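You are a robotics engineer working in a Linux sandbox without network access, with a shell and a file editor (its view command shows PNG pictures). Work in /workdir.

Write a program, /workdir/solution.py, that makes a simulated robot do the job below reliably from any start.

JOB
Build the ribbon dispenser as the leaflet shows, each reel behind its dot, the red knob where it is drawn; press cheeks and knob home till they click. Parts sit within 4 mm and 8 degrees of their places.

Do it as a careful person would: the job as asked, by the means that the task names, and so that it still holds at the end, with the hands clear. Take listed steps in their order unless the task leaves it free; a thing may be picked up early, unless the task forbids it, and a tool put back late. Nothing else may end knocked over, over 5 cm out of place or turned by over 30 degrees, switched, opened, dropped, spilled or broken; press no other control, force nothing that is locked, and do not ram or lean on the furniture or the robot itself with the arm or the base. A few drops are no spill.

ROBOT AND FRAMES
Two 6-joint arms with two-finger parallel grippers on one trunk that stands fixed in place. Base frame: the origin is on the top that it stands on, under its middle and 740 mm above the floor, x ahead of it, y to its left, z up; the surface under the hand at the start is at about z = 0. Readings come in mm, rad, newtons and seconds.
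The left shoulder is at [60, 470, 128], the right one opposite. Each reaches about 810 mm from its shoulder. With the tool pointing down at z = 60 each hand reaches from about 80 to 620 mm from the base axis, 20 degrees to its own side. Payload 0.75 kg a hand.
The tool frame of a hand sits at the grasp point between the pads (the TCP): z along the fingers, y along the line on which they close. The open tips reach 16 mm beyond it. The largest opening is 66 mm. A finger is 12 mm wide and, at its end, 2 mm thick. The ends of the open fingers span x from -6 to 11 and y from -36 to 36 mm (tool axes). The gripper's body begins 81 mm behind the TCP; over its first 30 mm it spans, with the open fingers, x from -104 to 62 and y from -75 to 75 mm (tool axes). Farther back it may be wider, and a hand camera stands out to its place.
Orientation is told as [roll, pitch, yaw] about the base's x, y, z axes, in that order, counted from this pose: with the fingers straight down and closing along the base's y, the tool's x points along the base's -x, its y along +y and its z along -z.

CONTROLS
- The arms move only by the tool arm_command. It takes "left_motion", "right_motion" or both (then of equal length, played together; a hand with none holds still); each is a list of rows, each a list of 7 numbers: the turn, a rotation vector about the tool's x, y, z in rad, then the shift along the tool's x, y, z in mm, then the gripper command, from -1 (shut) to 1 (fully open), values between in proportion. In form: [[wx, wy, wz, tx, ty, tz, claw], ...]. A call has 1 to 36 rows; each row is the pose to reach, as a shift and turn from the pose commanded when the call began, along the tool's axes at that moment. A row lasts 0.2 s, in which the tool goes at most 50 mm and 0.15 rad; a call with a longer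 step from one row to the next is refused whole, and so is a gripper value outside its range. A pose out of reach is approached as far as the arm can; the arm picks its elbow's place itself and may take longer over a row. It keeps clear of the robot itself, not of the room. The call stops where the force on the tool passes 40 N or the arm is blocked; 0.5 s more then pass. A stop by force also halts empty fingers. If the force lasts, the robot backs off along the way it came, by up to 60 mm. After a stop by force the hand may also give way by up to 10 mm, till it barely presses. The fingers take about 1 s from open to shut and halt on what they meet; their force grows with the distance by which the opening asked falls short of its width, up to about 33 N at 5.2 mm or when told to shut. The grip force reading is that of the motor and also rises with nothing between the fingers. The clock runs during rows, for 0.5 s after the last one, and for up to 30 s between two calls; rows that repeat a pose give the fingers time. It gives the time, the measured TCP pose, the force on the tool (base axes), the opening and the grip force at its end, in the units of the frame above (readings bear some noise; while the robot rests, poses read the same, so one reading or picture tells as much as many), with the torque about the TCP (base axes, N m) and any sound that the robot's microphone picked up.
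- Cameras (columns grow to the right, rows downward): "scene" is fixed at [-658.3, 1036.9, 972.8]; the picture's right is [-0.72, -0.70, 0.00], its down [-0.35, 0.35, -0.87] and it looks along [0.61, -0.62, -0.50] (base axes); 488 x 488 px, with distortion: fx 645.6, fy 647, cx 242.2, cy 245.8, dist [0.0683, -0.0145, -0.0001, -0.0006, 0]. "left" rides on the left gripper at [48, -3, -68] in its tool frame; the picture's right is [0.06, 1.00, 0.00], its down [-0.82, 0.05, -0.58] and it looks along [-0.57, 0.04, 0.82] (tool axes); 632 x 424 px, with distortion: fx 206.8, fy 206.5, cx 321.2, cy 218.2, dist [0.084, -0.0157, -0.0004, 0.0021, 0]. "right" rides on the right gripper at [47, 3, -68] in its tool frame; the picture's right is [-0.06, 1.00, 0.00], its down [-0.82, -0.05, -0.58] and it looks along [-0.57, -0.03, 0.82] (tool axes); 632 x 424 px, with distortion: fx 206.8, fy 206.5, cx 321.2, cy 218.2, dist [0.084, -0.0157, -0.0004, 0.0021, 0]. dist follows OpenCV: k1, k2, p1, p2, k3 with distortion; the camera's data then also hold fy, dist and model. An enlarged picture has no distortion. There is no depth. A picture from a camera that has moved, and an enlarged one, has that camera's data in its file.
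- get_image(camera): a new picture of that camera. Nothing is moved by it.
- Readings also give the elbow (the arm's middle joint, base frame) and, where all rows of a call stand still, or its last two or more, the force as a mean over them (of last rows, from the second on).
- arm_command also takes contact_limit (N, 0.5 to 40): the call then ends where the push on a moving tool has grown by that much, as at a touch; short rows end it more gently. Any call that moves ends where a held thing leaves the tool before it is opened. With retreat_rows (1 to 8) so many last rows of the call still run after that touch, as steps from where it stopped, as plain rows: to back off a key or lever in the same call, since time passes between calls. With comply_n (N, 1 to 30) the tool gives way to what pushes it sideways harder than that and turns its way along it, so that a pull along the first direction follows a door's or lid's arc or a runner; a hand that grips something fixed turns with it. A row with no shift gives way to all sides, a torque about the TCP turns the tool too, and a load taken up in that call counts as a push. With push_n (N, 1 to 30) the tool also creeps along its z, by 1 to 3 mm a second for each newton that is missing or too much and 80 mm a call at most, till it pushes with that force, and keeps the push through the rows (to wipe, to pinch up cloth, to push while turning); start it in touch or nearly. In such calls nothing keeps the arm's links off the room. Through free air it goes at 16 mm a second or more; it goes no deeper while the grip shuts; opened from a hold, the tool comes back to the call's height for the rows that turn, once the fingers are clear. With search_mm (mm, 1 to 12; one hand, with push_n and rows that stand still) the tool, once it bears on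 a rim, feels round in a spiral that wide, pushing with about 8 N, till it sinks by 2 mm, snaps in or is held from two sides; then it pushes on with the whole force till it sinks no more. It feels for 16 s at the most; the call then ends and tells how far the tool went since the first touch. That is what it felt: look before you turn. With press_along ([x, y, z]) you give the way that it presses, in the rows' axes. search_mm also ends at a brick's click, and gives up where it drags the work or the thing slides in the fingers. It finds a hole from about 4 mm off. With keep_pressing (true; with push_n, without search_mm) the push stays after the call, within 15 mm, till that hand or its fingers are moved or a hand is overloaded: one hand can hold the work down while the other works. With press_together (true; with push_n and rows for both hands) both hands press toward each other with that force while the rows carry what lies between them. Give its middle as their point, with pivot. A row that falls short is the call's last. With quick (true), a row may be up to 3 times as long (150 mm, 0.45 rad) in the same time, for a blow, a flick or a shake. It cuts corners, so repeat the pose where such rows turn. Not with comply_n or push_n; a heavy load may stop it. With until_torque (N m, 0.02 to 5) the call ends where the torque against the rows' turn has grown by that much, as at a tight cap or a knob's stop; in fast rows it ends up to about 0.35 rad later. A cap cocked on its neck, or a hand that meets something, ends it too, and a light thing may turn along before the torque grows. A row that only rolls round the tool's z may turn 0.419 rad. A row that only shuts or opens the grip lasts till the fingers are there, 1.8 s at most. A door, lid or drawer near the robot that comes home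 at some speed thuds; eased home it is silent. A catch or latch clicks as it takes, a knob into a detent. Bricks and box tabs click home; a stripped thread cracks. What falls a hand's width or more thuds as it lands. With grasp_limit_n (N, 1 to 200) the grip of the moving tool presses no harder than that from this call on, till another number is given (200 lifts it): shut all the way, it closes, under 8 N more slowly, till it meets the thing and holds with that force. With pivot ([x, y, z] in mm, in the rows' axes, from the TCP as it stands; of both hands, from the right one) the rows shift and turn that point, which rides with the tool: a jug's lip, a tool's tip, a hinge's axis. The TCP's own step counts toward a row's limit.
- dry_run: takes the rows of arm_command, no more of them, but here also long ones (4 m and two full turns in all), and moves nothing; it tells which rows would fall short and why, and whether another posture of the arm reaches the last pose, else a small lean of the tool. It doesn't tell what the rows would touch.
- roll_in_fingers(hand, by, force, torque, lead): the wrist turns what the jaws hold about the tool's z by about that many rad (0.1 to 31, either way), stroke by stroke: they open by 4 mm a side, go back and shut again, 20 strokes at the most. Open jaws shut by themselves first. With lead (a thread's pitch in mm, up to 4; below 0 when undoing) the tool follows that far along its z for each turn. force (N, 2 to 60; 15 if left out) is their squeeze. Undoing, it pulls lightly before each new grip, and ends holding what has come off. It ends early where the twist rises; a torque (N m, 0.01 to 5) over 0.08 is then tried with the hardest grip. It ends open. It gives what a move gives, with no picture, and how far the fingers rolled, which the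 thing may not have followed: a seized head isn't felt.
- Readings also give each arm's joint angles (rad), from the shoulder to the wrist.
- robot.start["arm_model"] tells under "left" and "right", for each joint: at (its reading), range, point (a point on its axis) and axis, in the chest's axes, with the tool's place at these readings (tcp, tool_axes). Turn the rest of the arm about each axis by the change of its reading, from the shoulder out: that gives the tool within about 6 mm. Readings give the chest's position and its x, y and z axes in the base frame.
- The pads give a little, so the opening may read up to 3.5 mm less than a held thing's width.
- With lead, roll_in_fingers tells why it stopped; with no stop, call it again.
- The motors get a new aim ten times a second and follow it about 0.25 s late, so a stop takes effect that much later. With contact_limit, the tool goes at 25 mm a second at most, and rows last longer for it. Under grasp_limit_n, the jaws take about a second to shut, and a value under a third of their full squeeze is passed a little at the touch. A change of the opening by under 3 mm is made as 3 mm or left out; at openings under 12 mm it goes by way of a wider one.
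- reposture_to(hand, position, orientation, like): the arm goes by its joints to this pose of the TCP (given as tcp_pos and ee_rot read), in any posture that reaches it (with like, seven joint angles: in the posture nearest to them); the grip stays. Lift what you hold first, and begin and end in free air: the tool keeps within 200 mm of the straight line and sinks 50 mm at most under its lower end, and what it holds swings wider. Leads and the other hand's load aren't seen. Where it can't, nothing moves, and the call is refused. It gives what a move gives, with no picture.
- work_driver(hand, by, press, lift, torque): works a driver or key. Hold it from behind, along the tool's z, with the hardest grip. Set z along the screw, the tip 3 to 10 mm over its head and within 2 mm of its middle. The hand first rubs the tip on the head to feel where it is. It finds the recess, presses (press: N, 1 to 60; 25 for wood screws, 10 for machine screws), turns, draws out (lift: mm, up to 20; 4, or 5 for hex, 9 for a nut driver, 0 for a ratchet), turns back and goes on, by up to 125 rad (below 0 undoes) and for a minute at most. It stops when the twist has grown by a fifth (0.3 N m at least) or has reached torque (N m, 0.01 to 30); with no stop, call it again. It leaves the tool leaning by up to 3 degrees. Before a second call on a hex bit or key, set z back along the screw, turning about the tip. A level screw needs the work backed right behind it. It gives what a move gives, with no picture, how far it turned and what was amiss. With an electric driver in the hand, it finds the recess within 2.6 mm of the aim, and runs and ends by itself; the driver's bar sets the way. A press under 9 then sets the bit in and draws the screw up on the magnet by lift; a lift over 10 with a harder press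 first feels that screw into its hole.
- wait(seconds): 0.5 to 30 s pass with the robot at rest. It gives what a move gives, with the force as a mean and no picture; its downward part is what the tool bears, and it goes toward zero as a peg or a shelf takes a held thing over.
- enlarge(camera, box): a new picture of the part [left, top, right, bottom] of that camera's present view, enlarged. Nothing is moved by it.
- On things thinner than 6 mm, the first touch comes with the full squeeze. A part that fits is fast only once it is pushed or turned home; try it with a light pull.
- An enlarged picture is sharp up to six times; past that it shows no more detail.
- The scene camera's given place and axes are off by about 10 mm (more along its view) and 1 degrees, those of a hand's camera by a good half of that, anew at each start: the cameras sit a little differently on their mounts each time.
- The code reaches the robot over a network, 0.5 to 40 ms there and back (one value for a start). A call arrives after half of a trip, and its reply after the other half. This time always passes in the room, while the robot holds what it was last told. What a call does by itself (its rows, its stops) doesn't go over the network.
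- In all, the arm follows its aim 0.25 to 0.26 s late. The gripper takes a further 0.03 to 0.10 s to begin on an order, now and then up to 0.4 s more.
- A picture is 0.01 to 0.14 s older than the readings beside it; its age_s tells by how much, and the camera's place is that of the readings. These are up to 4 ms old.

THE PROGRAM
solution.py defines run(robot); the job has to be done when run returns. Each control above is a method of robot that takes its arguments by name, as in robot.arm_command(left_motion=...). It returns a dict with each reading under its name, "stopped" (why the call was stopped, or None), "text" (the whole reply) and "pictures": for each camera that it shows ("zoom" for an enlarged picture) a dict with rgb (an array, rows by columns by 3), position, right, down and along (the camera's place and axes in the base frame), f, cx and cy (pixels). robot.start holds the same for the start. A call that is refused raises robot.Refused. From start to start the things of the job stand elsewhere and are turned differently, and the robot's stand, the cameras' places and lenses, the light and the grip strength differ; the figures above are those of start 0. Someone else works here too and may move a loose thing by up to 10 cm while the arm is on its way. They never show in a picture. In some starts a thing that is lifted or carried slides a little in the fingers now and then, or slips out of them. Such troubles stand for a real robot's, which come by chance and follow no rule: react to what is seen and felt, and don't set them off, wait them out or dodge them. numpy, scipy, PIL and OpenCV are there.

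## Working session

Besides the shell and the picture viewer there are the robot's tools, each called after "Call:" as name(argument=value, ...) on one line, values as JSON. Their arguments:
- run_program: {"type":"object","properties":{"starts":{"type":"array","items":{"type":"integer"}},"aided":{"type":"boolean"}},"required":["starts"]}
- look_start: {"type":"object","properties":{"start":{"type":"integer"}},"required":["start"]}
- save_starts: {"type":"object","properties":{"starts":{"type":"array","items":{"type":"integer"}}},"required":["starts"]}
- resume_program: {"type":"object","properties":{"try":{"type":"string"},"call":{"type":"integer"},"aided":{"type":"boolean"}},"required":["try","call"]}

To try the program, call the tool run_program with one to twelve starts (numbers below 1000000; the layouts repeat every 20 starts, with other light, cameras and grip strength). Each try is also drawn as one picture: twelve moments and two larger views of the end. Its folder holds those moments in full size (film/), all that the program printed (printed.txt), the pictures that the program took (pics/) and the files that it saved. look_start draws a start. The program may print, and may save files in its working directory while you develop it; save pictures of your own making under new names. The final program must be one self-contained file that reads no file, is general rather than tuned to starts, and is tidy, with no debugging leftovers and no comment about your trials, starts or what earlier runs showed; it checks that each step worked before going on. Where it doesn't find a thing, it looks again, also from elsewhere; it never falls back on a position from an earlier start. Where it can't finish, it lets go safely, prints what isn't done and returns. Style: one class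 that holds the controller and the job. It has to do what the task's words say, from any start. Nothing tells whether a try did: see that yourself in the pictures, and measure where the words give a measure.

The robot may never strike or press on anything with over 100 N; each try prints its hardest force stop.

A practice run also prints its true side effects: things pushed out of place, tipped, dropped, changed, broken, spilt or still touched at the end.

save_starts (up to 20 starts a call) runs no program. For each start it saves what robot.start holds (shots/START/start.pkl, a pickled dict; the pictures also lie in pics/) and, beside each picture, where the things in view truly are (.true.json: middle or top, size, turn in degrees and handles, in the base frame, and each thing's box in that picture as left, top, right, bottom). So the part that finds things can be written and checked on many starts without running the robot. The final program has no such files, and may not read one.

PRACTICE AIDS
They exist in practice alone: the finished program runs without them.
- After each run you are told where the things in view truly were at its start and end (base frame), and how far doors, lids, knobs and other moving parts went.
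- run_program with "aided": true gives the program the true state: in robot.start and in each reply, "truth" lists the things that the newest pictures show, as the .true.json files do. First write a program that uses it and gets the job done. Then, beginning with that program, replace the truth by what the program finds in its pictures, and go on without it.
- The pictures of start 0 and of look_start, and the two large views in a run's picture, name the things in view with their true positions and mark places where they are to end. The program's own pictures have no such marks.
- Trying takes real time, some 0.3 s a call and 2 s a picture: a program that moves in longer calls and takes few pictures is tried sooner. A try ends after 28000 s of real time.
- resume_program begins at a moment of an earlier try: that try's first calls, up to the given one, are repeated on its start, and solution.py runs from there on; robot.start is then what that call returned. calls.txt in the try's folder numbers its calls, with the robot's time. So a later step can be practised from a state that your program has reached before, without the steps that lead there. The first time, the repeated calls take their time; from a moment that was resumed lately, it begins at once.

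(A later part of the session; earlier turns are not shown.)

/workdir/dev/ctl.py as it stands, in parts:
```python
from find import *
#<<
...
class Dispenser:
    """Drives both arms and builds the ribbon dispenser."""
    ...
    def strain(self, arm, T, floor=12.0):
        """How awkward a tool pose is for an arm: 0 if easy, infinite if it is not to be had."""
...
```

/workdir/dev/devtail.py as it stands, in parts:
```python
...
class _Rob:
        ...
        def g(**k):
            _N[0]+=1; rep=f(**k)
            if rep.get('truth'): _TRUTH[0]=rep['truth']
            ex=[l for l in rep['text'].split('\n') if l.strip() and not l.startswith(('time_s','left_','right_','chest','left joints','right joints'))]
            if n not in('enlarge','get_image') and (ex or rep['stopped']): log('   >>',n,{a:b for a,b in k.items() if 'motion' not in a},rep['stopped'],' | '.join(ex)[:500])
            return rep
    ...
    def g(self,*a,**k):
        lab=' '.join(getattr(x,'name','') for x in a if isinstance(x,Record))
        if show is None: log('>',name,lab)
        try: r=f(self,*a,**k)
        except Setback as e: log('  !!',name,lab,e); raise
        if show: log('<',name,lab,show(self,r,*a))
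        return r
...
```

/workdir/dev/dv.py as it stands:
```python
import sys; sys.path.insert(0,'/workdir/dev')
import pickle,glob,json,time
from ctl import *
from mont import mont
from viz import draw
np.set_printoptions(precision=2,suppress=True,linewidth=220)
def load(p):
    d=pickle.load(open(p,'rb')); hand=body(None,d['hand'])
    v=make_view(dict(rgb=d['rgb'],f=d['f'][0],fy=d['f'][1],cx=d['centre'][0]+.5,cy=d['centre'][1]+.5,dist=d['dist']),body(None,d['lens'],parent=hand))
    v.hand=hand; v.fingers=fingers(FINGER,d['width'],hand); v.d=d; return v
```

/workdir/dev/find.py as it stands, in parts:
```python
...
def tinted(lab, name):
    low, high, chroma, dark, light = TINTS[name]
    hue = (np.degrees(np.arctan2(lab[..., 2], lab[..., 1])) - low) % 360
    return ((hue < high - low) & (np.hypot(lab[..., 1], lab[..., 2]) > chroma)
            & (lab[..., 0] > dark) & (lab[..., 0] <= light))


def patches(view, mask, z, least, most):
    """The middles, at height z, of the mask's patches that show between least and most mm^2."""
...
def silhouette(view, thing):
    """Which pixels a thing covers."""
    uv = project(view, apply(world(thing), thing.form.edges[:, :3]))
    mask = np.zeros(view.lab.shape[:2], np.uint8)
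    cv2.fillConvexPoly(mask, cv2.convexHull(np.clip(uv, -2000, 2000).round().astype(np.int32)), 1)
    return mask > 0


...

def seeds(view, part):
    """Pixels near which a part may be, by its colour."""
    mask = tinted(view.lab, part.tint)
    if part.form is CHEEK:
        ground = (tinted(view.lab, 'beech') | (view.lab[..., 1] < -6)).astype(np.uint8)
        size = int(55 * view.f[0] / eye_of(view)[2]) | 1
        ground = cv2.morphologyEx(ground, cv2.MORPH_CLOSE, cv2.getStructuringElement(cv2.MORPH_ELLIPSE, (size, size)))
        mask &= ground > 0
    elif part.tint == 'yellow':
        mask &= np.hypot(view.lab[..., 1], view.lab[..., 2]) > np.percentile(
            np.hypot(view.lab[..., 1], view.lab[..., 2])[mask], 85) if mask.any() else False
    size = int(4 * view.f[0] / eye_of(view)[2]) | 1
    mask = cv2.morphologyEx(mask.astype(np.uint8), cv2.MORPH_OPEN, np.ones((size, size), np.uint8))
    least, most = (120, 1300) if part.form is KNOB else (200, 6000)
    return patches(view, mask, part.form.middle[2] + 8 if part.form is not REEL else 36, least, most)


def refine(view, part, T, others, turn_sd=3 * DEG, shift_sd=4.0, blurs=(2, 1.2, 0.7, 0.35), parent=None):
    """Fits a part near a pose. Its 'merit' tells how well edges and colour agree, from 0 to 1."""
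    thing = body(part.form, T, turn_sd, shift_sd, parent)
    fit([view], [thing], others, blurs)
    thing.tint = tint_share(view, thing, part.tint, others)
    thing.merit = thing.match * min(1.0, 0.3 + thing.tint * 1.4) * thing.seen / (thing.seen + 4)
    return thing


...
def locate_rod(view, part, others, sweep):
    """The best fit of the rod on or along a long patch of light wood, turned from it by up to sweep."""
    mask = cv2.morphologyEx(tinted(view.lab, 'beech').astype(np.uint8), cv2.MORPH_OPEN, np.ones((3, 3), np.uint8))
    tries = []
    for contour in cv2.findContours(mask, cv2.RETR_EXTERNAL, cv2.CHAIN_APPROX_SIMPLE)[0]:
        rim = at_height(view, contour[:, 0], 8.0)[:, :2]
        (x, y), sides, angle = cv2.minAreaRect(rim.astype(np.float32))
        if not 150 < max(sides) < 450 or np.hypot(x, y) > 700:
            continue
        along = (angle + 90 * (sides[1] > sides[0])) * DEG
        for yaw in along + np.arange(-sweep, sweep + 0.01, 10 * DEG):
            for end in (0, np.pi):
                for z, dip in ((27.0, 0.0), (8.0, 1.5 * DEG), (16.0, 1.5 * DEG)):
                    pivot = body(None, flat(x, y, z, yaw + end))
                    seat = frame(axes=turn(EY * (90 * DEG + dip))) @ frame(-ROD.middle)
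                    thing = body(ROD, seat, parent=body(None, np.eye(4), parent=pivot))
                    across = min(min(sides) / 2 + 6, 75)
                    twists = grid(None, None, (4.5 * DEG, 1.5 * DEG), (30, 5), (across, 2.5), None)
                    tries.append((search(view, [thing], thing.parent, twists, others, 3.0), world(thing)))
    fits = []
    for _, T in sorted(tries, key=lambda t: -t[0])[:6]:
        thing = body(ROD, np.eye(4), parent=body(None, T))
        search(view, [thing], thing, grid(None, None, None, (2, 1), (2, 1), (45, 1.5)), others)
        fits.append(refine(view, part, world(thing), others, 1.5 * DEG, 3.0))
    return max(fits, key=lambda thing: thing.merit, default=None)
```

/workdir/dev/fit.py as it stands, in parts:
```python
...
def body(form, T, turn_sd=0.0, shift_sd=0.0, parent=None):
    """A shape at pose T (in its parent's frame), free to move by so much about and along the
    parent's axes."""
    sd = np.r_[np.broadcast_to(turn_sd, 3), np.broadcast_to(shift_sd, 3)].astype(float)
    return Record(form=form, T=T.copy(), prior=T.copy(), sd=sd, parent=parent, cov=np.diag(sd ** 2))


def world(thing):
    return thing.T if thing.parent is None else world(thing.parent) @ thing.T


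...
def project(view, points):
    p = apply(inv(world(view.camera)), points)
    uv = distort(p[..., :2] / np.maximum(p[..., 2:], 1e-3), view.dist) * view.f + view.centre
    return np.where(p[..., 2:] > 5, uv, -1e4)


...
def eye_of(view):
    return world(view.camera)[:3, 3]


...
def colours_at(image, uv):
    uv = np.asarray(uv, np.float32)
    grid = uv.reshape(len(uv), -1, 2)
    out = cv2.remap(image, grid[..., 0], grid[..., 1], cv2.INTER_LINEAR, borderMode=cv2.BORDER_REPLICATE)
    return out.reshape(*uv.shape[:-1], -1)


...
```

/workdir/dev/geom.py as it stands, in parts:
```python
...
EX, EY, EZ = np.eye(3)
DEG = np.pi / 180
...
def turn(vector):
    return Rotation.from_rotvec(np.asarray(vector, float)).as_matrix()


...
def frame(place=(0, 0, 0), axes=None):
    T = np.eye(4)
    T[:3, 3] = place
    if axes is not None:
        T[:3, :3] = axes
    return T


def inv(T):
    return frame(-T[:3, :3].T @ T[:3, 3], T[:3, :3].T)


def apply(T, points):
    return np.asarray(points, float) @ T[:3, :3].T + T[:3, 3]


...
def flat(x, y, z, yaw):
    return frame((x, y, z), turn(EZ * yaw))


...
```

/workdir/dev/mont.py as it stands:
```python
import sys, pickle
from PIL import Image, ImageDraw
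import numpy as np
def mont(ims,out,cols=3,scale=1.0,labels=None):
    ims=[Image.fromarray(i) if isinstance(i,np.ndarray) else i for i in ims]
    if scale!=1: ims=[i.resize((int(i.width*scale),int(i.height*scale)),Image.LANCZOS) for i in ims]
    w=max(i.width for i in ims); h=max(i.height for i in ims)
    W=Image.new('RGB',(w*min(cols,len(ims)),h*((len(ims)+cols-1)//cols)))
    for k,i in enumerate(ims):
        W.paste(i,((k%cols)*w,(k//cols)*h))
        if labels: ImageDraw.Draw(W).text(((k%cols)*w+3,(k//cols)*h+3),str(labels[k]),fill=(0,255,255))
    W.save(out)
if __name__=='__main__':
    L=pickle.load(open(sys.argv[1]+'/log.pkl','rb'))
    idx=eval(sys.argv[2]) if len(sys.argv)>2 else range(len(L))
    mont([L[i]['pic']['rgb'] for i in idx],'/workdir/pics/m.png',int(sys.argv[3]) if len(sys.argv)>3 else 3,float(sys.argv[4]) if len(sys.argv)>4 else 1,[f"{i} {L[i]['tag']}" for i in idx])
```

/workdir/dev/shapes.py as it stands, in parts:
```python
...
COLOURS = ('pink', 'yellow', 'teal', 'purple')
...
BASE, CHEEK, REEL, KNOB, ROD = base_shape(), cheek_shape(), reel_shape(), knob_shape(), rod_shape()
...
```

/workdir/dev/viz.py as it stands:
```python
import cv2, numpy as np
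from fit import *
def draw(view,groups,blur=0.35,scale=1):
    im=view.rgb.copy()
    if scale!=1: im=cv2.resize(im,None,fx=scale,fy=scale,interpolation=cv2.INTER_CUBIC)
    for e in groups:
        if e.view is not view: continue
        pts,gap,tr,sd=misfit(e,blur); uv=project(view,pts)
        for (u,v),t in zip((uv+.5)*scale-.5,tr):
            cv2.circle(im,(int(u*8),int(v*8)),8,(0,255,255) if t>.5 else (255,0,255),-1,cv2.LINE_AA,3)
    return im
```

View /workdir/pics/m.png

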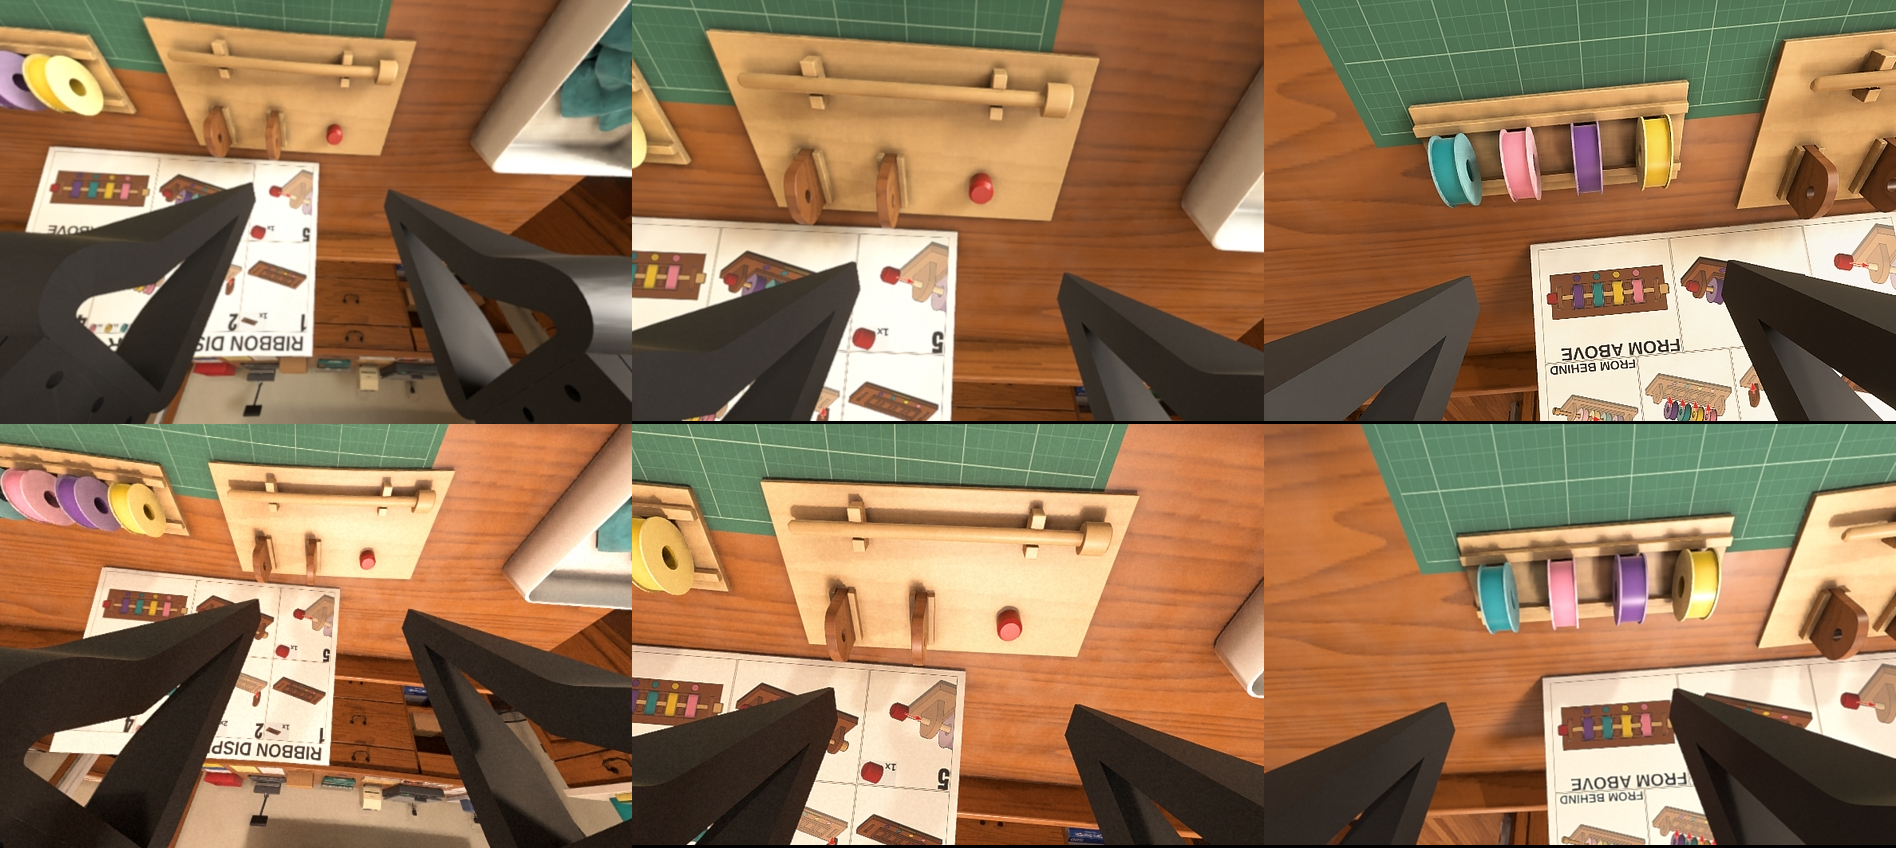

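```bash
cd /workdir/dev; cat > grips.py <<'E'
from find import *
#<<
# ---------------------------------------------------------------- ways to hold the parts

PAD_X = 3.0


def grip(point, closing, approach, width, cost=0.0, depth=16.0):
    """A hold, in the part's frame, with the fingertips so deep past a point."""
    axes = np.column_stack([np.cross(closing, approach), closing, approach])
    return Record(T=frame(point - axes @ [PAD_X, 0, 16 - depth], axes), width=width, cost=cost)


def slant(straight, aside, degrees):
    return straight * np.cos(degrees * DEG) + aside * np.sin(degrees * DEG)


def grips(form):
    if form is CHEEK:
        return ([grip(48 * EZ, EX, slant(-EZ, EY, p), 10, abs(p) / 60) for p in range(-40, 41, 10)]
                + [grip(33 * EZ, EY, slant(-EZ, EX, p), 50, 2, 12) for p in (-40, -25, 25, 40)]
                + [grip(31 * EZ, EY, slant(-EZ, EX, p), 50, 4, 0) for p in (-50, -40, 40, 50)])
    if form is REEL:
        return [grip(19 * EX, EZ, -EX, 22)]
    return []


def likenesses(form):
    """The turns that leave a part looking as it did."""
    spins = [frame(axes=turn(EZ * a * DEG)) for a in range(0, 360, 180 if form is CHEEK else 10)]
    return spins + [S @ frame(axes=turn(EX * np.pi)) for S in spins] * (form is REEL)


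def finger_points(opening):
    """Points on the outside of both fingers, in tool axes."""
    points = []
    for back in (0, 6, 12, 20, 28, 38, 50, 64, 80):
        for x in np.linspace(-1.5 - 0.35 * back, 9 + 0.21 * back, 3):
            points += [(x, side * (opening / 2 + y), 16 - back) for side in (-1, 1) for y in (0, 2 + 0.42 * back)]
    return np.array(points)


def clearance(points, things):
    """How far the nearest of some points is from the things."""
    least = np.inf
    for thing in things:
        local = apply(inv(world(thing)), points)
        for planes in thing.form.solids:
            least = min(least, (local @ planes[:, :3].T + planes[:, 3]).max(axis=1).min())
    return least
E
sed -i 's/^from find import \*/from grips import */' ctl.py
cat > t19.py <<'E'
from dv import *
import ctl
st=pickle.load(open('/workdir/shots/0/start.pkl','rb'))
class R: start=st
j=Dispenser(R())
L=[]
for s in range(20):
    d={}
    for c in('scene','left','right'):
        for t in json.load(open(f'/workdir/shots/{s}/pics/000_{c}.true.json'))['things']: d[(t['name'],tuple(t['centre']))]=t
    L.append(list(d.values()))
def best(arm,T,form,g):
    return min([j.strain(arm,T@S@g.T) for S in likenesses(form) if (T@S@g.T)[2,2]<-.5]+[np.inf])
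np.set_printoptions(precision=1,linewidth=250)
G=grips(CHEEK)[:13]
print('pick')
for y in(-63,-38,-13,12,37,62,87,112,171):
  for x in (453,474):
    print(x,y,*[np.array([best(a,flat(x,y,8,-90*DEG),CHEEK,g) for g in G]) for a in j.arms])
print('place')
for x in(238,268,298):
  for y in(-130,-80,-30,30,80,130,180):
    print(x,y,*[np.array([best(a,flat(x,y,8,-90*DEG),CHEEK,g) for g in G]) for a in j.arms])
E
python3 t19.py
```

```text
pick
453 -63 [inf inf inf inf inf inf inf inf 1.5 0.2 1.6 inf 0.3] [0.  0.  0.  0.  0.6 0.  0.  0.  0.  0.  0.  0.  0. ]
474 -63 [inf inf inf inf inf inf inf inf inf 0.6 inf inf 0.8] [0.  0.  0.  0.4 1.1 0.3 0.  0.  0.  0.  0.  0.  0. ]
453 -38 [0.7 1.4 inf inf inf inf inf 1.2 0.6 0.  0.7 0.9 0. ] [0.  0.  0.  0.6 1.3 0.4 0.  0.  0.  0.  0.  0.  0. ]
474 -38 [1.  inf inf inf inf inf inf inf 0.9 0.1 1.4 inf 0.2] [0.  0.  0.3 1.1 inf 0.9 0.2 0.  0.  0.  0.  0.  0. ]
453 -13 [0.  0.5 1.3 inf inf inf 1.1 0.4 0.  0.  0.2 0.3 0. ] [0.  0.  0.5 1.3 inf 1.1 0.4 0.  0.  0.  0.  0.  0. ]
474 -13 [0.3 0.9 inf inf inf inf inf 0.8 0.2 0.  0.6 0.8 0. ] [0.  0.2 0.9 inf inf inf 0.7 0.1 0.  0.  0.1 0.2 0. ]
453 12 [0.  0.  0.5 1.4 inf 1.2 0.4 0.  0.  0.  0.  0.  0. ] [0.  0.5 1.2 inf inf inf 1.1 0.4 0.  0.  0.2 0.3 0. ]
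474 12 [0.  0.2 0.9 inf inf inf 0.8 0.1 0.  0.  0.1 0.3 0. ] [0.3 0.9 inf inf inf inf inf 0.7 0.2 0.  0.6 0.8 0. ]
453 37 [0.  0.  0.  0.6 1.4 0.5 0.  0.  0.  0.  0.  0.  0. ] [0.6 1.3 inf inf inf inf inf 1.2 0.5 0.  0.7 0.9 0. ]
474 37 [0.  0.  0.3 1.1 inf 0.9 0.2 0.  0.  0.  0.  0.  0. ] [1.  inf inf inf inf inf inf inf 0.9 0.1 1.3 1.6 0.2]
453 62 [0.  0.  0.  0.  0.6 0.  0.  0.  0.  0.  0.  0.  0. ] [1.7 inf inf inf inf inf inf inf 1.5 0.2 1.6 inf 0.3]
474 62 [0.  0.  0.  0.4 1.2 0.3 0.  0.  0.  0.  0.  0.  0. ] [inf inf inf inf inf inf inf inf inf 0.6 inf inf 0.7]
453 87 [0.  0.  0.  0.  0.1 0.  0.  0.  0.  0.  0.  0.  0. ] [inf inf inf inf inf inf inf inf inf 0.7 inf inf 0.9]
474 87 [0.  0.  0.  0.  0.5 0.  0.  0.  0.  0.  0.  0.  0. ] [inf inf inf inf inf inf inf inf inf 1.3 inf inf 1.6]
453 112 [0. 0. 0. 0. 0. 0. 0. 0. 0. 0. 0. 0. 0.] [inf inf inf inf inf inf inf inf inf 1.6 inf inf inf]
474 112 [0.  0.  0.  0.  0.1 0.  0.  0.  0.  0.  0.  0.  0. ] [inf inf inf inf inf inf inf inf inf inf inf inf inf]
453 171 [0. 0. 0. 0. 0. 0. 0. 0. 0. 0. 0. 0. 0.] [inf inf inf inf inf inf inf inf inf inf inf inf inf]
474 171 [0. 0. 0. 0. 0. 0. 0. 0. 0. 0. 0. 0. 0.] [inf inf inf inf inf inf inf inf inf inf inf inf inf]
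place
238 -130 [inf inf inf inf inf inf inf inf inf 0.4 0.7 0.  0.3] [0.  0.  0.  0.  0.  0.  0.  0.  0.  0.6 0.  0.2 0.6]
238 -80 [inf inf 1.1 0.8 1.2 inf inf inf inf 0.7 0.4 0.  0.7] [0.  0.  0.  0.  0.  0.  0.  0.  0.  0.8 0.1 0.1 0.8]
238 -30 [2.1 1.1 0.3 0.  0.  0.  0.3 1.2 inf 0.9 0.2 0.  0.8] [0.3 0.  0.  0.  0.  0.  0.  0.  0.3 0.9 0.  0.  0.9]
238 30 [0.3 0.  0.  0.  0.  0.  0.  0.  0.3 0.9 0.  0.  0.9] [2.1 1.1 0.3 0.  0.  0.  0.3 1.2 inf 0.9 0.2 0.  0.8]
238 80 [0.  0.  0.  0.  0.  0.  0.  0.  0.  0.8 0.1 0.1 0.8] [inf inf 1.1 0.8 1.2 inf inf inf inf 0.7 0.4 0.  0.7]
238 130 [0.  0.  0.  0.  0.  0.  0.  0.  0.  0.6 0.  0.2 0.6] [inf inf inf inf inf inf inf inf inf 0.4 0.7 0.  0.3]
238 180 [0.  0.  0.  0.  0.  0.  0.  0.  0.  0.3 0.  0.2 0.3] [inf inf inf inf inf inf inf inf inf 0.2 2.3 inf 0. ]
268 -130 [inf inf inf inf inf inf inf inf inf 0.2 0.6 0.2 0.1] [0.  0.  0.  0.  0.  0.  0.  0.  0.1 0.4 0.  0.  0.4]
268 -80 [inf 1.1 0.7 1.1 1.8 1.  1.3 inf inf 0.5 0.2 0.  0.4] [0.3 0.  0.  0.  0.  0.  0.  0.  0.3 0.6 0.  0.  0.6]
268 -30 [inf 0.7 0.  0.  0.  0.3 1.1 2.3 inf 0.7 0.  0.  0.6] [0.7 0.1 0.  0.  0.  0.  0.  0.1 0.7 0.7 0.  0.  0.6]
268 30 [0.7 0.1 0.  0.  0.  0.  0.  0.1 0.7 0.7 0.  0.  0.6] [inf 0.7 0.  0.  0.  0.3 1.1 2.3 inf 0.7 0.  0.  0.6]
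268 80 [0.3 0.  0.  0.  0.  0.  0.  0.  0.3 0.6 0.  0.  0.6] [inf 1.1 0.7 1.1 1.9 1.  1.3 inf inf 0.5 0.3 0.  0.4]
268 130 [0.  0.  0.  0.  0.  0.  0.  0.  0.1 0.4 0.  0.  0.4] [inf inf inf inf inf inf inf inf inf 0.2 0.6 0.2 0.1]
268 180 [0.  0.  0.  0.  0.  0.  0.  0.  0.  0.1 0.  0.  0.1] [inf inf inf inf inf inf inf inf inf 0.2 inf inf 0.2]
298 -130 [inf inf inf inf inf inf inf inf inf 0.  0.8 0.6 0. ] [0.  0.  0.  0.  0.  0.  0.  0.  0.  0.2 0.  0.  0.2]
298 -80 [1.  0.6 1.  1.6 inf 1.5 0.9 0.6 1.1 0.3 0.1 0.  0.2] [0.  0.  0.  0.  0.  0.  0.  0.  0.5 0.3 0.  0.  0.3]
298 -30 [0.6 0.  0.  0.  0.3 0.  0.  0.6 inf 0.4 0.  0.  0.4] [0.6 0.  0.  0.  0.  0.  0.  0.6 inf 0.4 0.  0.  0.4]
298 30 [0.6 0.  0.  0.  0.  0.  0.  0.6 inf 0.4 0.  0.  0.4] [0.6 0.  0.  0.  0.3 0.  0.  0.6 inf 0.4 0.  0.  0.4]
298 80 [0.  0.  0.  0.  0.  0.  0.  0.  0.5 0.3 0.  0.  0.3] [1.  0.6 1.  1.6 inf 1.5 0.9 0.6 1.1 0.3 0.1 0.  0.2]
298 130 [0.  0.  0.  0.  0.  0.  0.  0.  0.  0.2 0.  0.  0.2] [inf inf inf inf inf inf inf inf inf 0.  0.8 0.6 0. ]
298 180 [0. 0. 0. 0. 0. 0. 0. 0. 0. 0. 0. 0. 0.] [inf inf inf inf inf inf inf inf inf 0.4 inf inf 0.6]
```

```bash
cd /workdir/dev; cat > t20.py <<'E'
import json
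for s in range(20):
    d={}
    for c in('scene','left','right'):
        for t in json.load(open(f'/workdir/shots/{s}/pics/000_{c}.true.json'))['things']: d[(t['name'],tuple(t['centre']))]=t
    print(s,[(k[0][:12],k[1][:2],int(t['yaw'])) for k,t in d.items() if any(w in k[0] for w in('leaf','base','board','knob'))], [k[0] for k in d if not any(w in k[0] for w in('leaf','base','board','knob','reel','cheek','rod'))])
E
python3 t20.py; cat ../runs/010_start5/out.txt | head -60; tail -5 ../runs/010_start5/calls.txt
```

```text
0 [('dispenser ba', (252.0, -36.0), -88), ('rod knob', (483.0, 317.0), 104), ('parts board', (441.0, 182.0), -90), ('dispenser le', (635.0, -18.0), -90)] []
1 [('dispenser ba', (228.0, -83.0), 68), ('rod knob', (466.0, 157.0), 0), ('parts board', (425.0, 135.0), -92), ('dispenser le', (626.0, -26.0), -92)] []
2 [('dispenser ba', (218.0, -37.0), -150), ('rod knob', (483.0, 189.0), -2), ('parts board', (430.0, 140.0), -90), ('dispenser le', (630.0, -36.0), -89)] []
3 [('dispenser ba', (235.0, -66.0), -124), ('rod knob', (463.0, 207.0), 154), ('parts board', (428.0, 191.0), -90), ('dispenser le', (631.0, -3.0), -92)] []
4 [('dispenser ba', (217.0, 68.0), -109), ('rod knob', (463.0, 200.0), 93), ('parts board', (433.0, 134.0), -87), ('dispenser le', (629.0, -41.0), -89)] ['teal t-shirt', 'washing tub']
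5 [('dispenser ba', (224.0, -116.0), 92), ('rod knob', (482.0, 346.0), -82), ('parts board', (430.0, 190.0), -90), ('dispenser le', (628.0, -19.0), -88)] []
6 [('dispenser ba', (218.0, -69.0), -102), ('rod knob', (463.0, 175.0), -169), ('parts board', (422.0, 37.0), -86), ('dispenser le', (622.0, -143.0), -88)] ['teal t-shirt', 'washing tub']
7 [('dispenser ba', (238.0, -223.0), -167), ('rod knob', (477.0, 164.0), -109), ('parts board', (429.0, 37.0), -92), ('dispenser le', (630.0, -161.0), -89)] ['teal t-shirt']
8 [('dispenser ba', (237.0, -108.0), -104), ('rod knob', (482.0, 109.0), -166), ('parts board', (440.0, 86.0), -91), ('dispenser le', (628.0, -100.0), -89)] ['teal t-shirt', 'washing tub']
9 [('dispenser ba', (234.0, -186.0), 52), ('rod knob', (475.0, 183.0), 27), ('parts board', (430.0, 90.0), -90), ('dispenser le', (627.0, 0.0), -89)] ['teal t-shirt', 'washing tub']
10 [('dispenser ba', (240.0, -81.0), 102), ('rod knob', (483.0, 167.0), -48), ('parts board', (430.0, 40.0), -90), ('dispenser le', (620.0, -256.0), -92)] ['teal t-shirt', 'washing tub']
11 [('dispenser ba', (277.0, -35.0), -83), ('rod knob', (469.0, 291.0), -80), ('parts board', (430.0, 190.0), -90), ('dispenser le', (626.0, 7.0), -89)] ['teal t-shirt', 'washing tub']
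12 [('dispenser ba', (224.0, 39.0), -86), ('rod knob', (466.0, 240.0), -56), ('parts board', (434.0, 139.0), -90), ('dispenser le', (630.0, -39.0), -89)] ['teal t-shirt']
13 [('dispenser ba', (253.0, -42.0), -102), ('rod knob', (461.0, 222.0), 75), ('parts board', (430.0, 140.0), -90), ('dispenser le', (623.0, -50.0), -88)] ['teal t-shirt', 'washing tub']
14 [('dispenser ba', (244.0, -75.0), -104), ('rod knob', (461.0, 173.0), -129), ('parts board', (430.0, 40.0), -90), ('dispenser le', (618.0, -81.0), -91)] ['teal t-shirt', 'washing tub']
15 [('dispenser ba', (229.0, -47.0), 76), ('rod knob', (465.0, 321.0), 32), ('parts board', (430.0, 190.0), -90), ('dispenser le', (623.0, 4.0), -87)] ['teal t-shirt', 'washing tub']
16 [('dispenser ba', (224.0, -20.0), 79), ('rod knob', (461.0, 248.0), 102), ('parts board', (430.0, 140.0), -90), ('dispenser le', (622.0, -45.0), -93)] ['checked napkin', 'teal t-shirt', 'washing tub']
17 [('dispenser ba', (285.0, -221.0), 92), ('parts board', (430.0, 90.0), -90), ('dispenser le', (620.0, -75.0), -90)] []
18 [('dispenser ba', (261.0, -53.0), 108), ('rod knob', (470.0, 310.0), 94), ('parts board', (430.0, 190.0), -90), ('dispenser le', (631.0, -6.0), -89)] []
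19 [('dispenser ba', (235.0, -258.0), 2), ('rod knob', (471.0, 135.0), -29), ('dispenser le', (624.0, -152.0), -88)] ['teal t-shirt', 'washing tub', 'checked napkin']
[4]    fit 1 locate_lens FINGER_OUTLINE 0.97/61 FINGER_OUTLINE 1.00/56
[4] < locate_lens left True [-0.43 -0.27 -0.28  2.01  4.41 -0.22]
[6]    fit 2 locate_lens FINGER_OUTLINE 1.00/61 FINGER_OUTLINE 1.00/58
[6] < locate_lens right True [ 0.55 -0.1   0.04  3.7   2.65  1.46]
[6] > find_base 
[9]    fit 3 fit_base BASE 0.97/457
[9] < sight_base right True (220.1,-111.4,-0.0) z[ 0. -0.  1.] yaw 91.6 rest 1 misfit 0.0 off [-0.    0.04  0.05 -0.92  0.66 -0.23]
[9] > learn_arm right
[11]    fit 4 fit_base BASE 1.00/518
[11] < sight_base right True (221.4,-113.2,-0.1) z[-0. -0.  1.] yaw 92.6 rest 1 misfit 0.2 off [-0.    0.09 -0.23 -1.09  0.98 -1.28]
[13]    fit 5 fit_base BASE 1.00/506
[13] < sight_base right True (222.1,-116.1,0.1) z[-0. -0.  1.] yaw 92.1 rest 1 misfit 0.2 off [ 0.   -0.15 -0.1  -1.28  1.37 -0.72]
[16]    fit 6 fit_base BASE 0.99/563
[16] < sight_base right True (222.2,-117.8,-0.0) z[-0. -0.  1.] yaw 91.3 rest 1 misfit 0.3 off [ 0.01 -0.43  0.07 -1.38  1.44 -0.  ]
[18]    fit 7 fit_base BASE 0.96/515
[18] < sight_base right True (223.4,-117.4,-0.2) z[-0. -0.  1.] yaw 91.6 rest 1 misfit 1.1 off [ 0.02 -0.28 -0.13 -1.46  1.49 -0.17]
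[20]    fit 8 fit_base BASE 0.98/516
[20] < sight_base right True (222.8,-117.4,0.1) z[-0.  0.  1.] yaw 91.6 rest 1 misfit 0.5 off [ 0.02 -0.34 -0.01 -1.42  1.37 -0.18]
[20] > shift_base 
[20] > find_base 
[21]    fit 9 fit_base BASE 0.98/516
[21] < sight_base right True (222.8,-117.4,0.1) z[-0.  0.  1.] yaw 91.5 rest 1 misfit 0.3 off [ 0.03 -0.37  0.03 -1.42  1.34 -0.18]
[21] > learn_arm right
[21] > carry_base right
[22] < open_to right (66.0,) -> 65.9 grip 0.0
[25]    fit 10 fit_base BASE 0.99/486
[25] < sight_base right True (222.9,-117.2,-0.1) z[-0.01 -0.    1.  ] yaw 91.6 rest 1 misfit 1.5 off [ 0.03 -0.41  0.04 -1.41  1.34 -0.35]
[27] < settle right 0.81 [-0.12 -0.23 -0.12  0.55 -0.5   0.15]
[28] < settle right 0.90 [-0.11 -0.03 -0.24 -0.07  0.05 -0.85]
[29] < open_to right (0,) -> 54.0 grip 23.9
[38] < settle right 1.80 [-0.18  0.15 -0.01 -0.02 -0.19 -1.77]
[40] < open_to right (66.0,) -> 65.9 grip 0.0
[41] > find_base 
[42]    fit 11 fit_base BASE 0.99/490
[42] < sight_base right True (235.2,-15.6,-0.1) z[ 0. -0.  1.] yaw -90.3 rest 2 misfit 0.1 off [ 0.03 -0.4   0.04 -1.41  1.34 -0.33]
[42] > learn_arm left
[45]    fit 12 fit_base BASE 1.00/496
[45] < sight_base left True (237.3,-15.6,0.0) z[0. 0. 1.] yaw -90.4 rest 2 misfit 0.2 off [ 1.39  0.39 -0.17 -3.41 -1.33 -3.68]
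[47]    fit 13 fit_base BASE 0.99/565
[47] < sight_base left True (235.3,-14.8,-0.1) z[-0.  0.  1.] yaw -90.2 rest 2 misfit 0.1 off [ 1.5   0.18  0.18 -3.44 -1.33 -3.22]
[50]    fit 14 fit_base BASE 0.99/532
[50] < sight_base left True (235.4,-14.2,0.1) z[0. 0. 1.] yaw -90.1 rest 2 misfit 1.2 off [ 1.5   0.1   0.3  -3.44 -1.34 -3.27]
[52]    fit 15 fit_base BASE 0.99/505
[52] < sight_base left True (235.7,-13.8,0.4) z[ 0.01 -0.    1.  ] yaw -90.1 rest 2 misfit 4.2 off [ 1.51  0.18  0.03 -3.57 -1.13 -3.3 ]
[54]    fit 16 fit_base BASE 1.00/531
[54] < sight_base left True (235.7,-14.6,-0.1) z[0. 0. 1.] yaw -90.2 rest 2 misfit 1.7 off [ 1.54  0.1   0.07 -3.6  -1.17 -3.27]
[57]    fit 17 fit_base BASE 0.99/600
[57] < sight_base left True (235.8,-14.3,0.3) z[ 0. -0.  1.] yaw -90.2 rest 2 misfit 1.3 off [ 1.52  0.08  0.12 -3.6  -1.19 -3.32]
[57] > learn_arm right
[58] survey 0.0
[61] survey 0.0
[65] survey 0.0
[68] survey 0.0
68 177.3 s enlarge
69 181.3 s arm_command
70 181.3 s get_image
71 181.3 s enlarge
72 184.9 s arm_command
```

```bash
cd /workdir/dev; python3 - <<'E'
import re
s=open('find.py').read()
a=s.index('def seeds('); b=s.index('def refine(')
s=s[:a]+'''def hulls(mask, least):
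    """The convex hulls of a mask's patches of more than so many pixels."""
    out = np.zeros(mask.shape, np.uint8)
    for contour in cv2.findContours(mask.astype(np.uint8), cv2.RETR_EXTERNAL, cv2.CHAIN_APPROX_SIMPLE)[0]:
        if cv2.contourArea(contour) > least:
            cv2.fillConvexPoly(out, cv2.convexHull(contour), 1)
    return out > 0


def opened(mask, size):
    size = int(size) | 1
    return cv2.morphologyEx(mask.astype(np.uint8), cv2.MORPH_OPEN, np.ones((size, size), np.uint8)) > 0


def seeds(view, part, known):
    """Places where a part may be, by its colour, leaving out the leaflet and things that are known."""
    light, chroma = view.lab[..., 0], np.hypot(view.lab[..., 1], view.lab[..., 2])
    per_mm = view.f[0] / eye_of(view)[2]
    free = ~hulls(opened((light > 72) & (chroma < 13), 3), (60 * per_mm) ** 2)
    for thing in known:
        free &= ~silhouette(view, thing)
    mask = tinted(view.lab, part.tint) & free
    masks = [mask]
    if part.form is CHEEK and mask.any():
        ground = hulls(opened(tinted(view.lab, 'beech'), 3), (70 * per_mm) ** 2)
        ground |= hulls(view.lab[..., 1] < -6, (70 * per_mm) ** 2)
        masks = [mask & ground, mask & (light < np.median(light[mask]) - 8)]
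    elif part.tint == 'yellow' and mask.any():
        tone = chroma + np.degrees(np.arctan2(view.lab[..., 2], view.lab[..., 1]))
        wood = np.median(tone[tinted(view.lab, 'beech') | mask])
        masks = [mask & (tone > wood + 18), mask & (tone > wood + 8), mask]
    least, most = (120, 1300) if part.form is KNOB else (200, 6000)
    height = 36 if part.form is REEL else part.form.middle[2] + 8
    places = []
    for mask in masks:
        for place in patches(view, opened(mask, 4 * per_mm), height, least, most)[:4]:
            if all(np.linalg.norm(place - other) > 20 for other in places):
                places.append(place)
    return places


'''+s[b:]
s=s.replace("mask = cv2.morphologyEx(tinted(view.lab, 'beech').astype(np.uint8), cv2.MORPH_OPEN, np.ones((3, 3), np.uint8))","mask = opened(tinted(view.lab, 'beech'), 3).astype(np.uint8)")
open('find.py','w').write(s)
E
cat > t16.py <<'E'
from dv import *
P=[Record(name='cheek',form=CHEEK,tint='brown'),Record(name='knob',form=KNOB,tint='red')]+[Record(name=c,form=REEL,tint=c) for c in COLOURS]
rod=Record(name='rod',form=ROD,tint='beech'); ims=[]
for s in(5,17,19,4):
    fs=[f for f in sorted(glob.glob(f'/workdir/runs/010_start{s}/v*.pkl')) if pickle.load(open(f,'rb'))['who']=='run']
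    for w,z,parts in((0,1,P[:2]),(4,5,P[2:])):
        vw,vz=load(fs[w]),load(fs[z]); G=[]
        for p in parts:
            print(s,p.name,np.round(seeds(vw,p,[body(BASE,vw.d['base'])])).tolist(),'  Z',np.round(seeds(vz,p,[body(BASE,vw.d['base'])])).tolist())
E
python3 t16.py
```

```text
5 cheek [[454.0, 92.0, 38.0], [456.0, 168.0, 38.0], [386.0, 421.0, 38.0], [464.0, 321.0, 38.0]]   Z [[455.0, 92.0, 38.0], [456.0, 168.0, 38.0], [694.0, 273.0, 38.0], [464.0, 321.0, 38.0], [457.0, 424.0, 38.0]]
5 knob [[488.0, 349.0, 18.0]]   Z [[487.0, 345.0, 18.0]]
5 pink [[419.0, -167.0, 36.0]]   Z [[419.0, -167.0, 36.0]]
5 yellow [[420.0, -46.0, 36.0]]   Z [[421.0, -46.0, 36.0], [473.0, 37.0, 36.0]]
5 teal [[417.0, -227.0, 36.0]]   Z [[418.0, -227.0, 36.0]]
5 purple [[418.0, -107.0, 36.0]]   Z [[419.0, -107.0, 36.0]]
17 cheek [[451.0, -4.0, 38.0], [449.0, 71.0, 38.0], [446.0, 155.0, 38.0], [372.0, 336.0, 38.0], [489.0, 14.0, 38.0]]   Z [[450.0, -4.0, 38.0], [449.0, 71.0, 38.0], [446.0, 155.0, 38.0], [547.0, -157.0, 38.0], [384.0, 333.0, 38.0], [678.0, 200.0, 38.0], [491.0, -57.0, 38.0]]
17 knob [[458.0, 158.0, 18.0], [598.0, -334.0, 18.0]]   Z [[458.0, 158.0, 18.0], [598.0, -220.0, 18.0], [598.0, -148.0, 18.0]]
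17 pink [[410.0, -268.0, 36.0]]   Z [[412.0, -270.0, 36.0]]
17 yellow [[415.0, -148.0, 36.0], [578.0, -184.0, 36.0], [394.0, -158.0, 36.0], [371.0, -294.0, 36.0], [381.0, -202.0, 36.0], [386.0, 27.0, 36.0]]   Z [[415.0, -149.0, 36.0], [386.0, -196.0, 36.0]]
17 teal [[412.0, -325.0, 36.0]]   Z [[412.0, -325.0, 36.0]]
17 purple [[411.0, -210.0, 36.0]]   Z [[411.0, -210.0, 36.0]]
19 cheek [[443.0, -60.0, 38.0], [448.0, 11.0, 38.0], [460.0, 134.0, 38.0], [557.0, -260.0, 38.0], [367.0, 294.0, 38.0], [519.0, 302.0, 38.0], [568.0, -321.0, 38.0]]   Z [[443.0, -60.0, 38.0], [448.0, 12.0, 38.0], [460.0, 134.0, 38.0], [365.0, 293.0, 38.0], [499.0, -60.0, 38.0]]
19 knob [[475.0, 136.0, 18.0]]   Z [[475.0, 136.0, 18.0]]
19 pink [[419.0, -321.0, 36.0], [429.0, -255.0, 36.0]]   Z [[420.0, -322.0, 36.0], [425.0, -253.0, 36.0]]
19 yellow [[414.0, 110.0, 36.0], [423.0, -205.0, 36.0], [461.0, 61.0, 36.0], [626.0, -101.0, 36.0], [375.0, 38.0, 36.0], [354.0, 3.0, 36.0], [377.0, -341.0, 36.0]]   Z [[424.0, -205.0, 36.0], [624.0, -102.0, 36.0], [592.0, -274.0, 36.0], [417.0, 5.0, 36.0], [442.0, -106.0, 36.0], [354.0, -6.0, 36.0]]
19 teal [[419.0, -378.0, 36.0]]   Z [[420.0, -378.0, 36.0]]
19 purple [[419.0, -266.0, 36.0]]   Z [[421.0, -266.0, 36.0]]
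4 cheek [[560.0, 126.0, 38.0], [376.0, 128.0, 38.0], [459.0, 38.0, 38.0], [571.0, -70.0, 38.0], [605.0, -230.0, 38.0], [364.0, 382.0, 38.0], [572.0, -134.0, 38.0]]   Z [[564.0, 127.0, 38.0], [583.0, -149.0, 38.0], [459.0, 38.0, 38.0], [376.0, 132.0, 38.0], [595.0, 441.0, 38.0], [596.0, -174.0, 38.0], [426.0, 382.0, 38.0]]
4 knob [[729.0, 42.0, 18.0], [614.0, -185.0, 18.0], [412.0, -264.0, 18.0], [467.0, 198.0, 18.0]]   Z [[728.0, 42.0, 18.0], [467.0, 198.0, 19.0], [593.0, 88.0, 18.0], [614.0, -184.0, 18.0]]
4 pink [[421.0, -222.0, 36.0]]   Z [[421.0, -221.0, 36.0], [597.0, -129.0, 36.0]]
4 yellow [[410.0, -102.0, 36.0], [445.0, -97.0, 36.0], [595.0, -154.0, 36.0], [384.0, 87.0, 36.0]]   Z [[410.0, -102.0, 36.0], [597.0, -154.0, 36.0], [444.0, -98.0, 36.0], [450.0, 63.0, 36.0], [376.0, -268.0, 36.0]]
4 teal [[420.0, -279.0, 36.0]]   Z [[421.0, -280.0, 36.0], [597.0, -179.0, 36.0]]
4 purple [[421.0, -161.0, 36.0]]   Z [[421.0, -161.0, 36.0]]
```

```bash
cd /workdir/dev; cat > t21.py <<'E'
from dv import *
ims=[]
for s in(4,17):
    fs=[f for f in sorted(glob.glob(f'/workdir/runs/010_start{s}/v*.pkl')) if pickle.load(open(f,'rb'))['who']=='run']
    v=load(fs[1]); l=v.lab
    hue=np.degrees(np.arctan2(l[...,2],l[...,1]))
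    ims+=[v.rgb,cv2.applyColorMap(np.clip((hue-20)*3,0,255).astype(np.uint8),cv2.COLORMAP_JET)[...,::-1].copy(),(v.rgb*tinted(l,'brown')[...,None]).astype(np.uint8)]
    for n,p in dict(board=(420,150,8),table=(430,340,0),paper=(560,-30,60),mat=(300,100,0)).items():
        uv=project(v,np.array([p],float)); c=colours_at(cv2.blur(l,(7,7)),uv)[0,0] if colours_at(l,uv).ndim==3 else colours_at(cv2.blur(l,(7,7)),uv)[0]
        print(s,n,c,np.hypot(*c[1:]),np.degrees(np.arctan2(c[2],c[1])))
mont(ims,'/workdir/pics/m.png',3)
E
python3 t21.py
```

```text
4 board [93.56 -1.12 25.57] 25.595871 92.51461
4 table [60.32 27.91 40.84] 49.47027 55.6537
4 paper [22.53  3.48 10.69] 11.244343 71.97098
4 mat [ 52.17 -19.59  14.97] 24.653284 142.61923
17 board [71.27 13.36 39.16] 41.378242 71.16407
17 table [33.91 17.67 26.34] 31.723003 56.14662
17 paper [22.57  1.26  8.18] 8.275239 81.23105
17 mat [ 38.41 -16.67  11.27] 20.121832 145.95287
```

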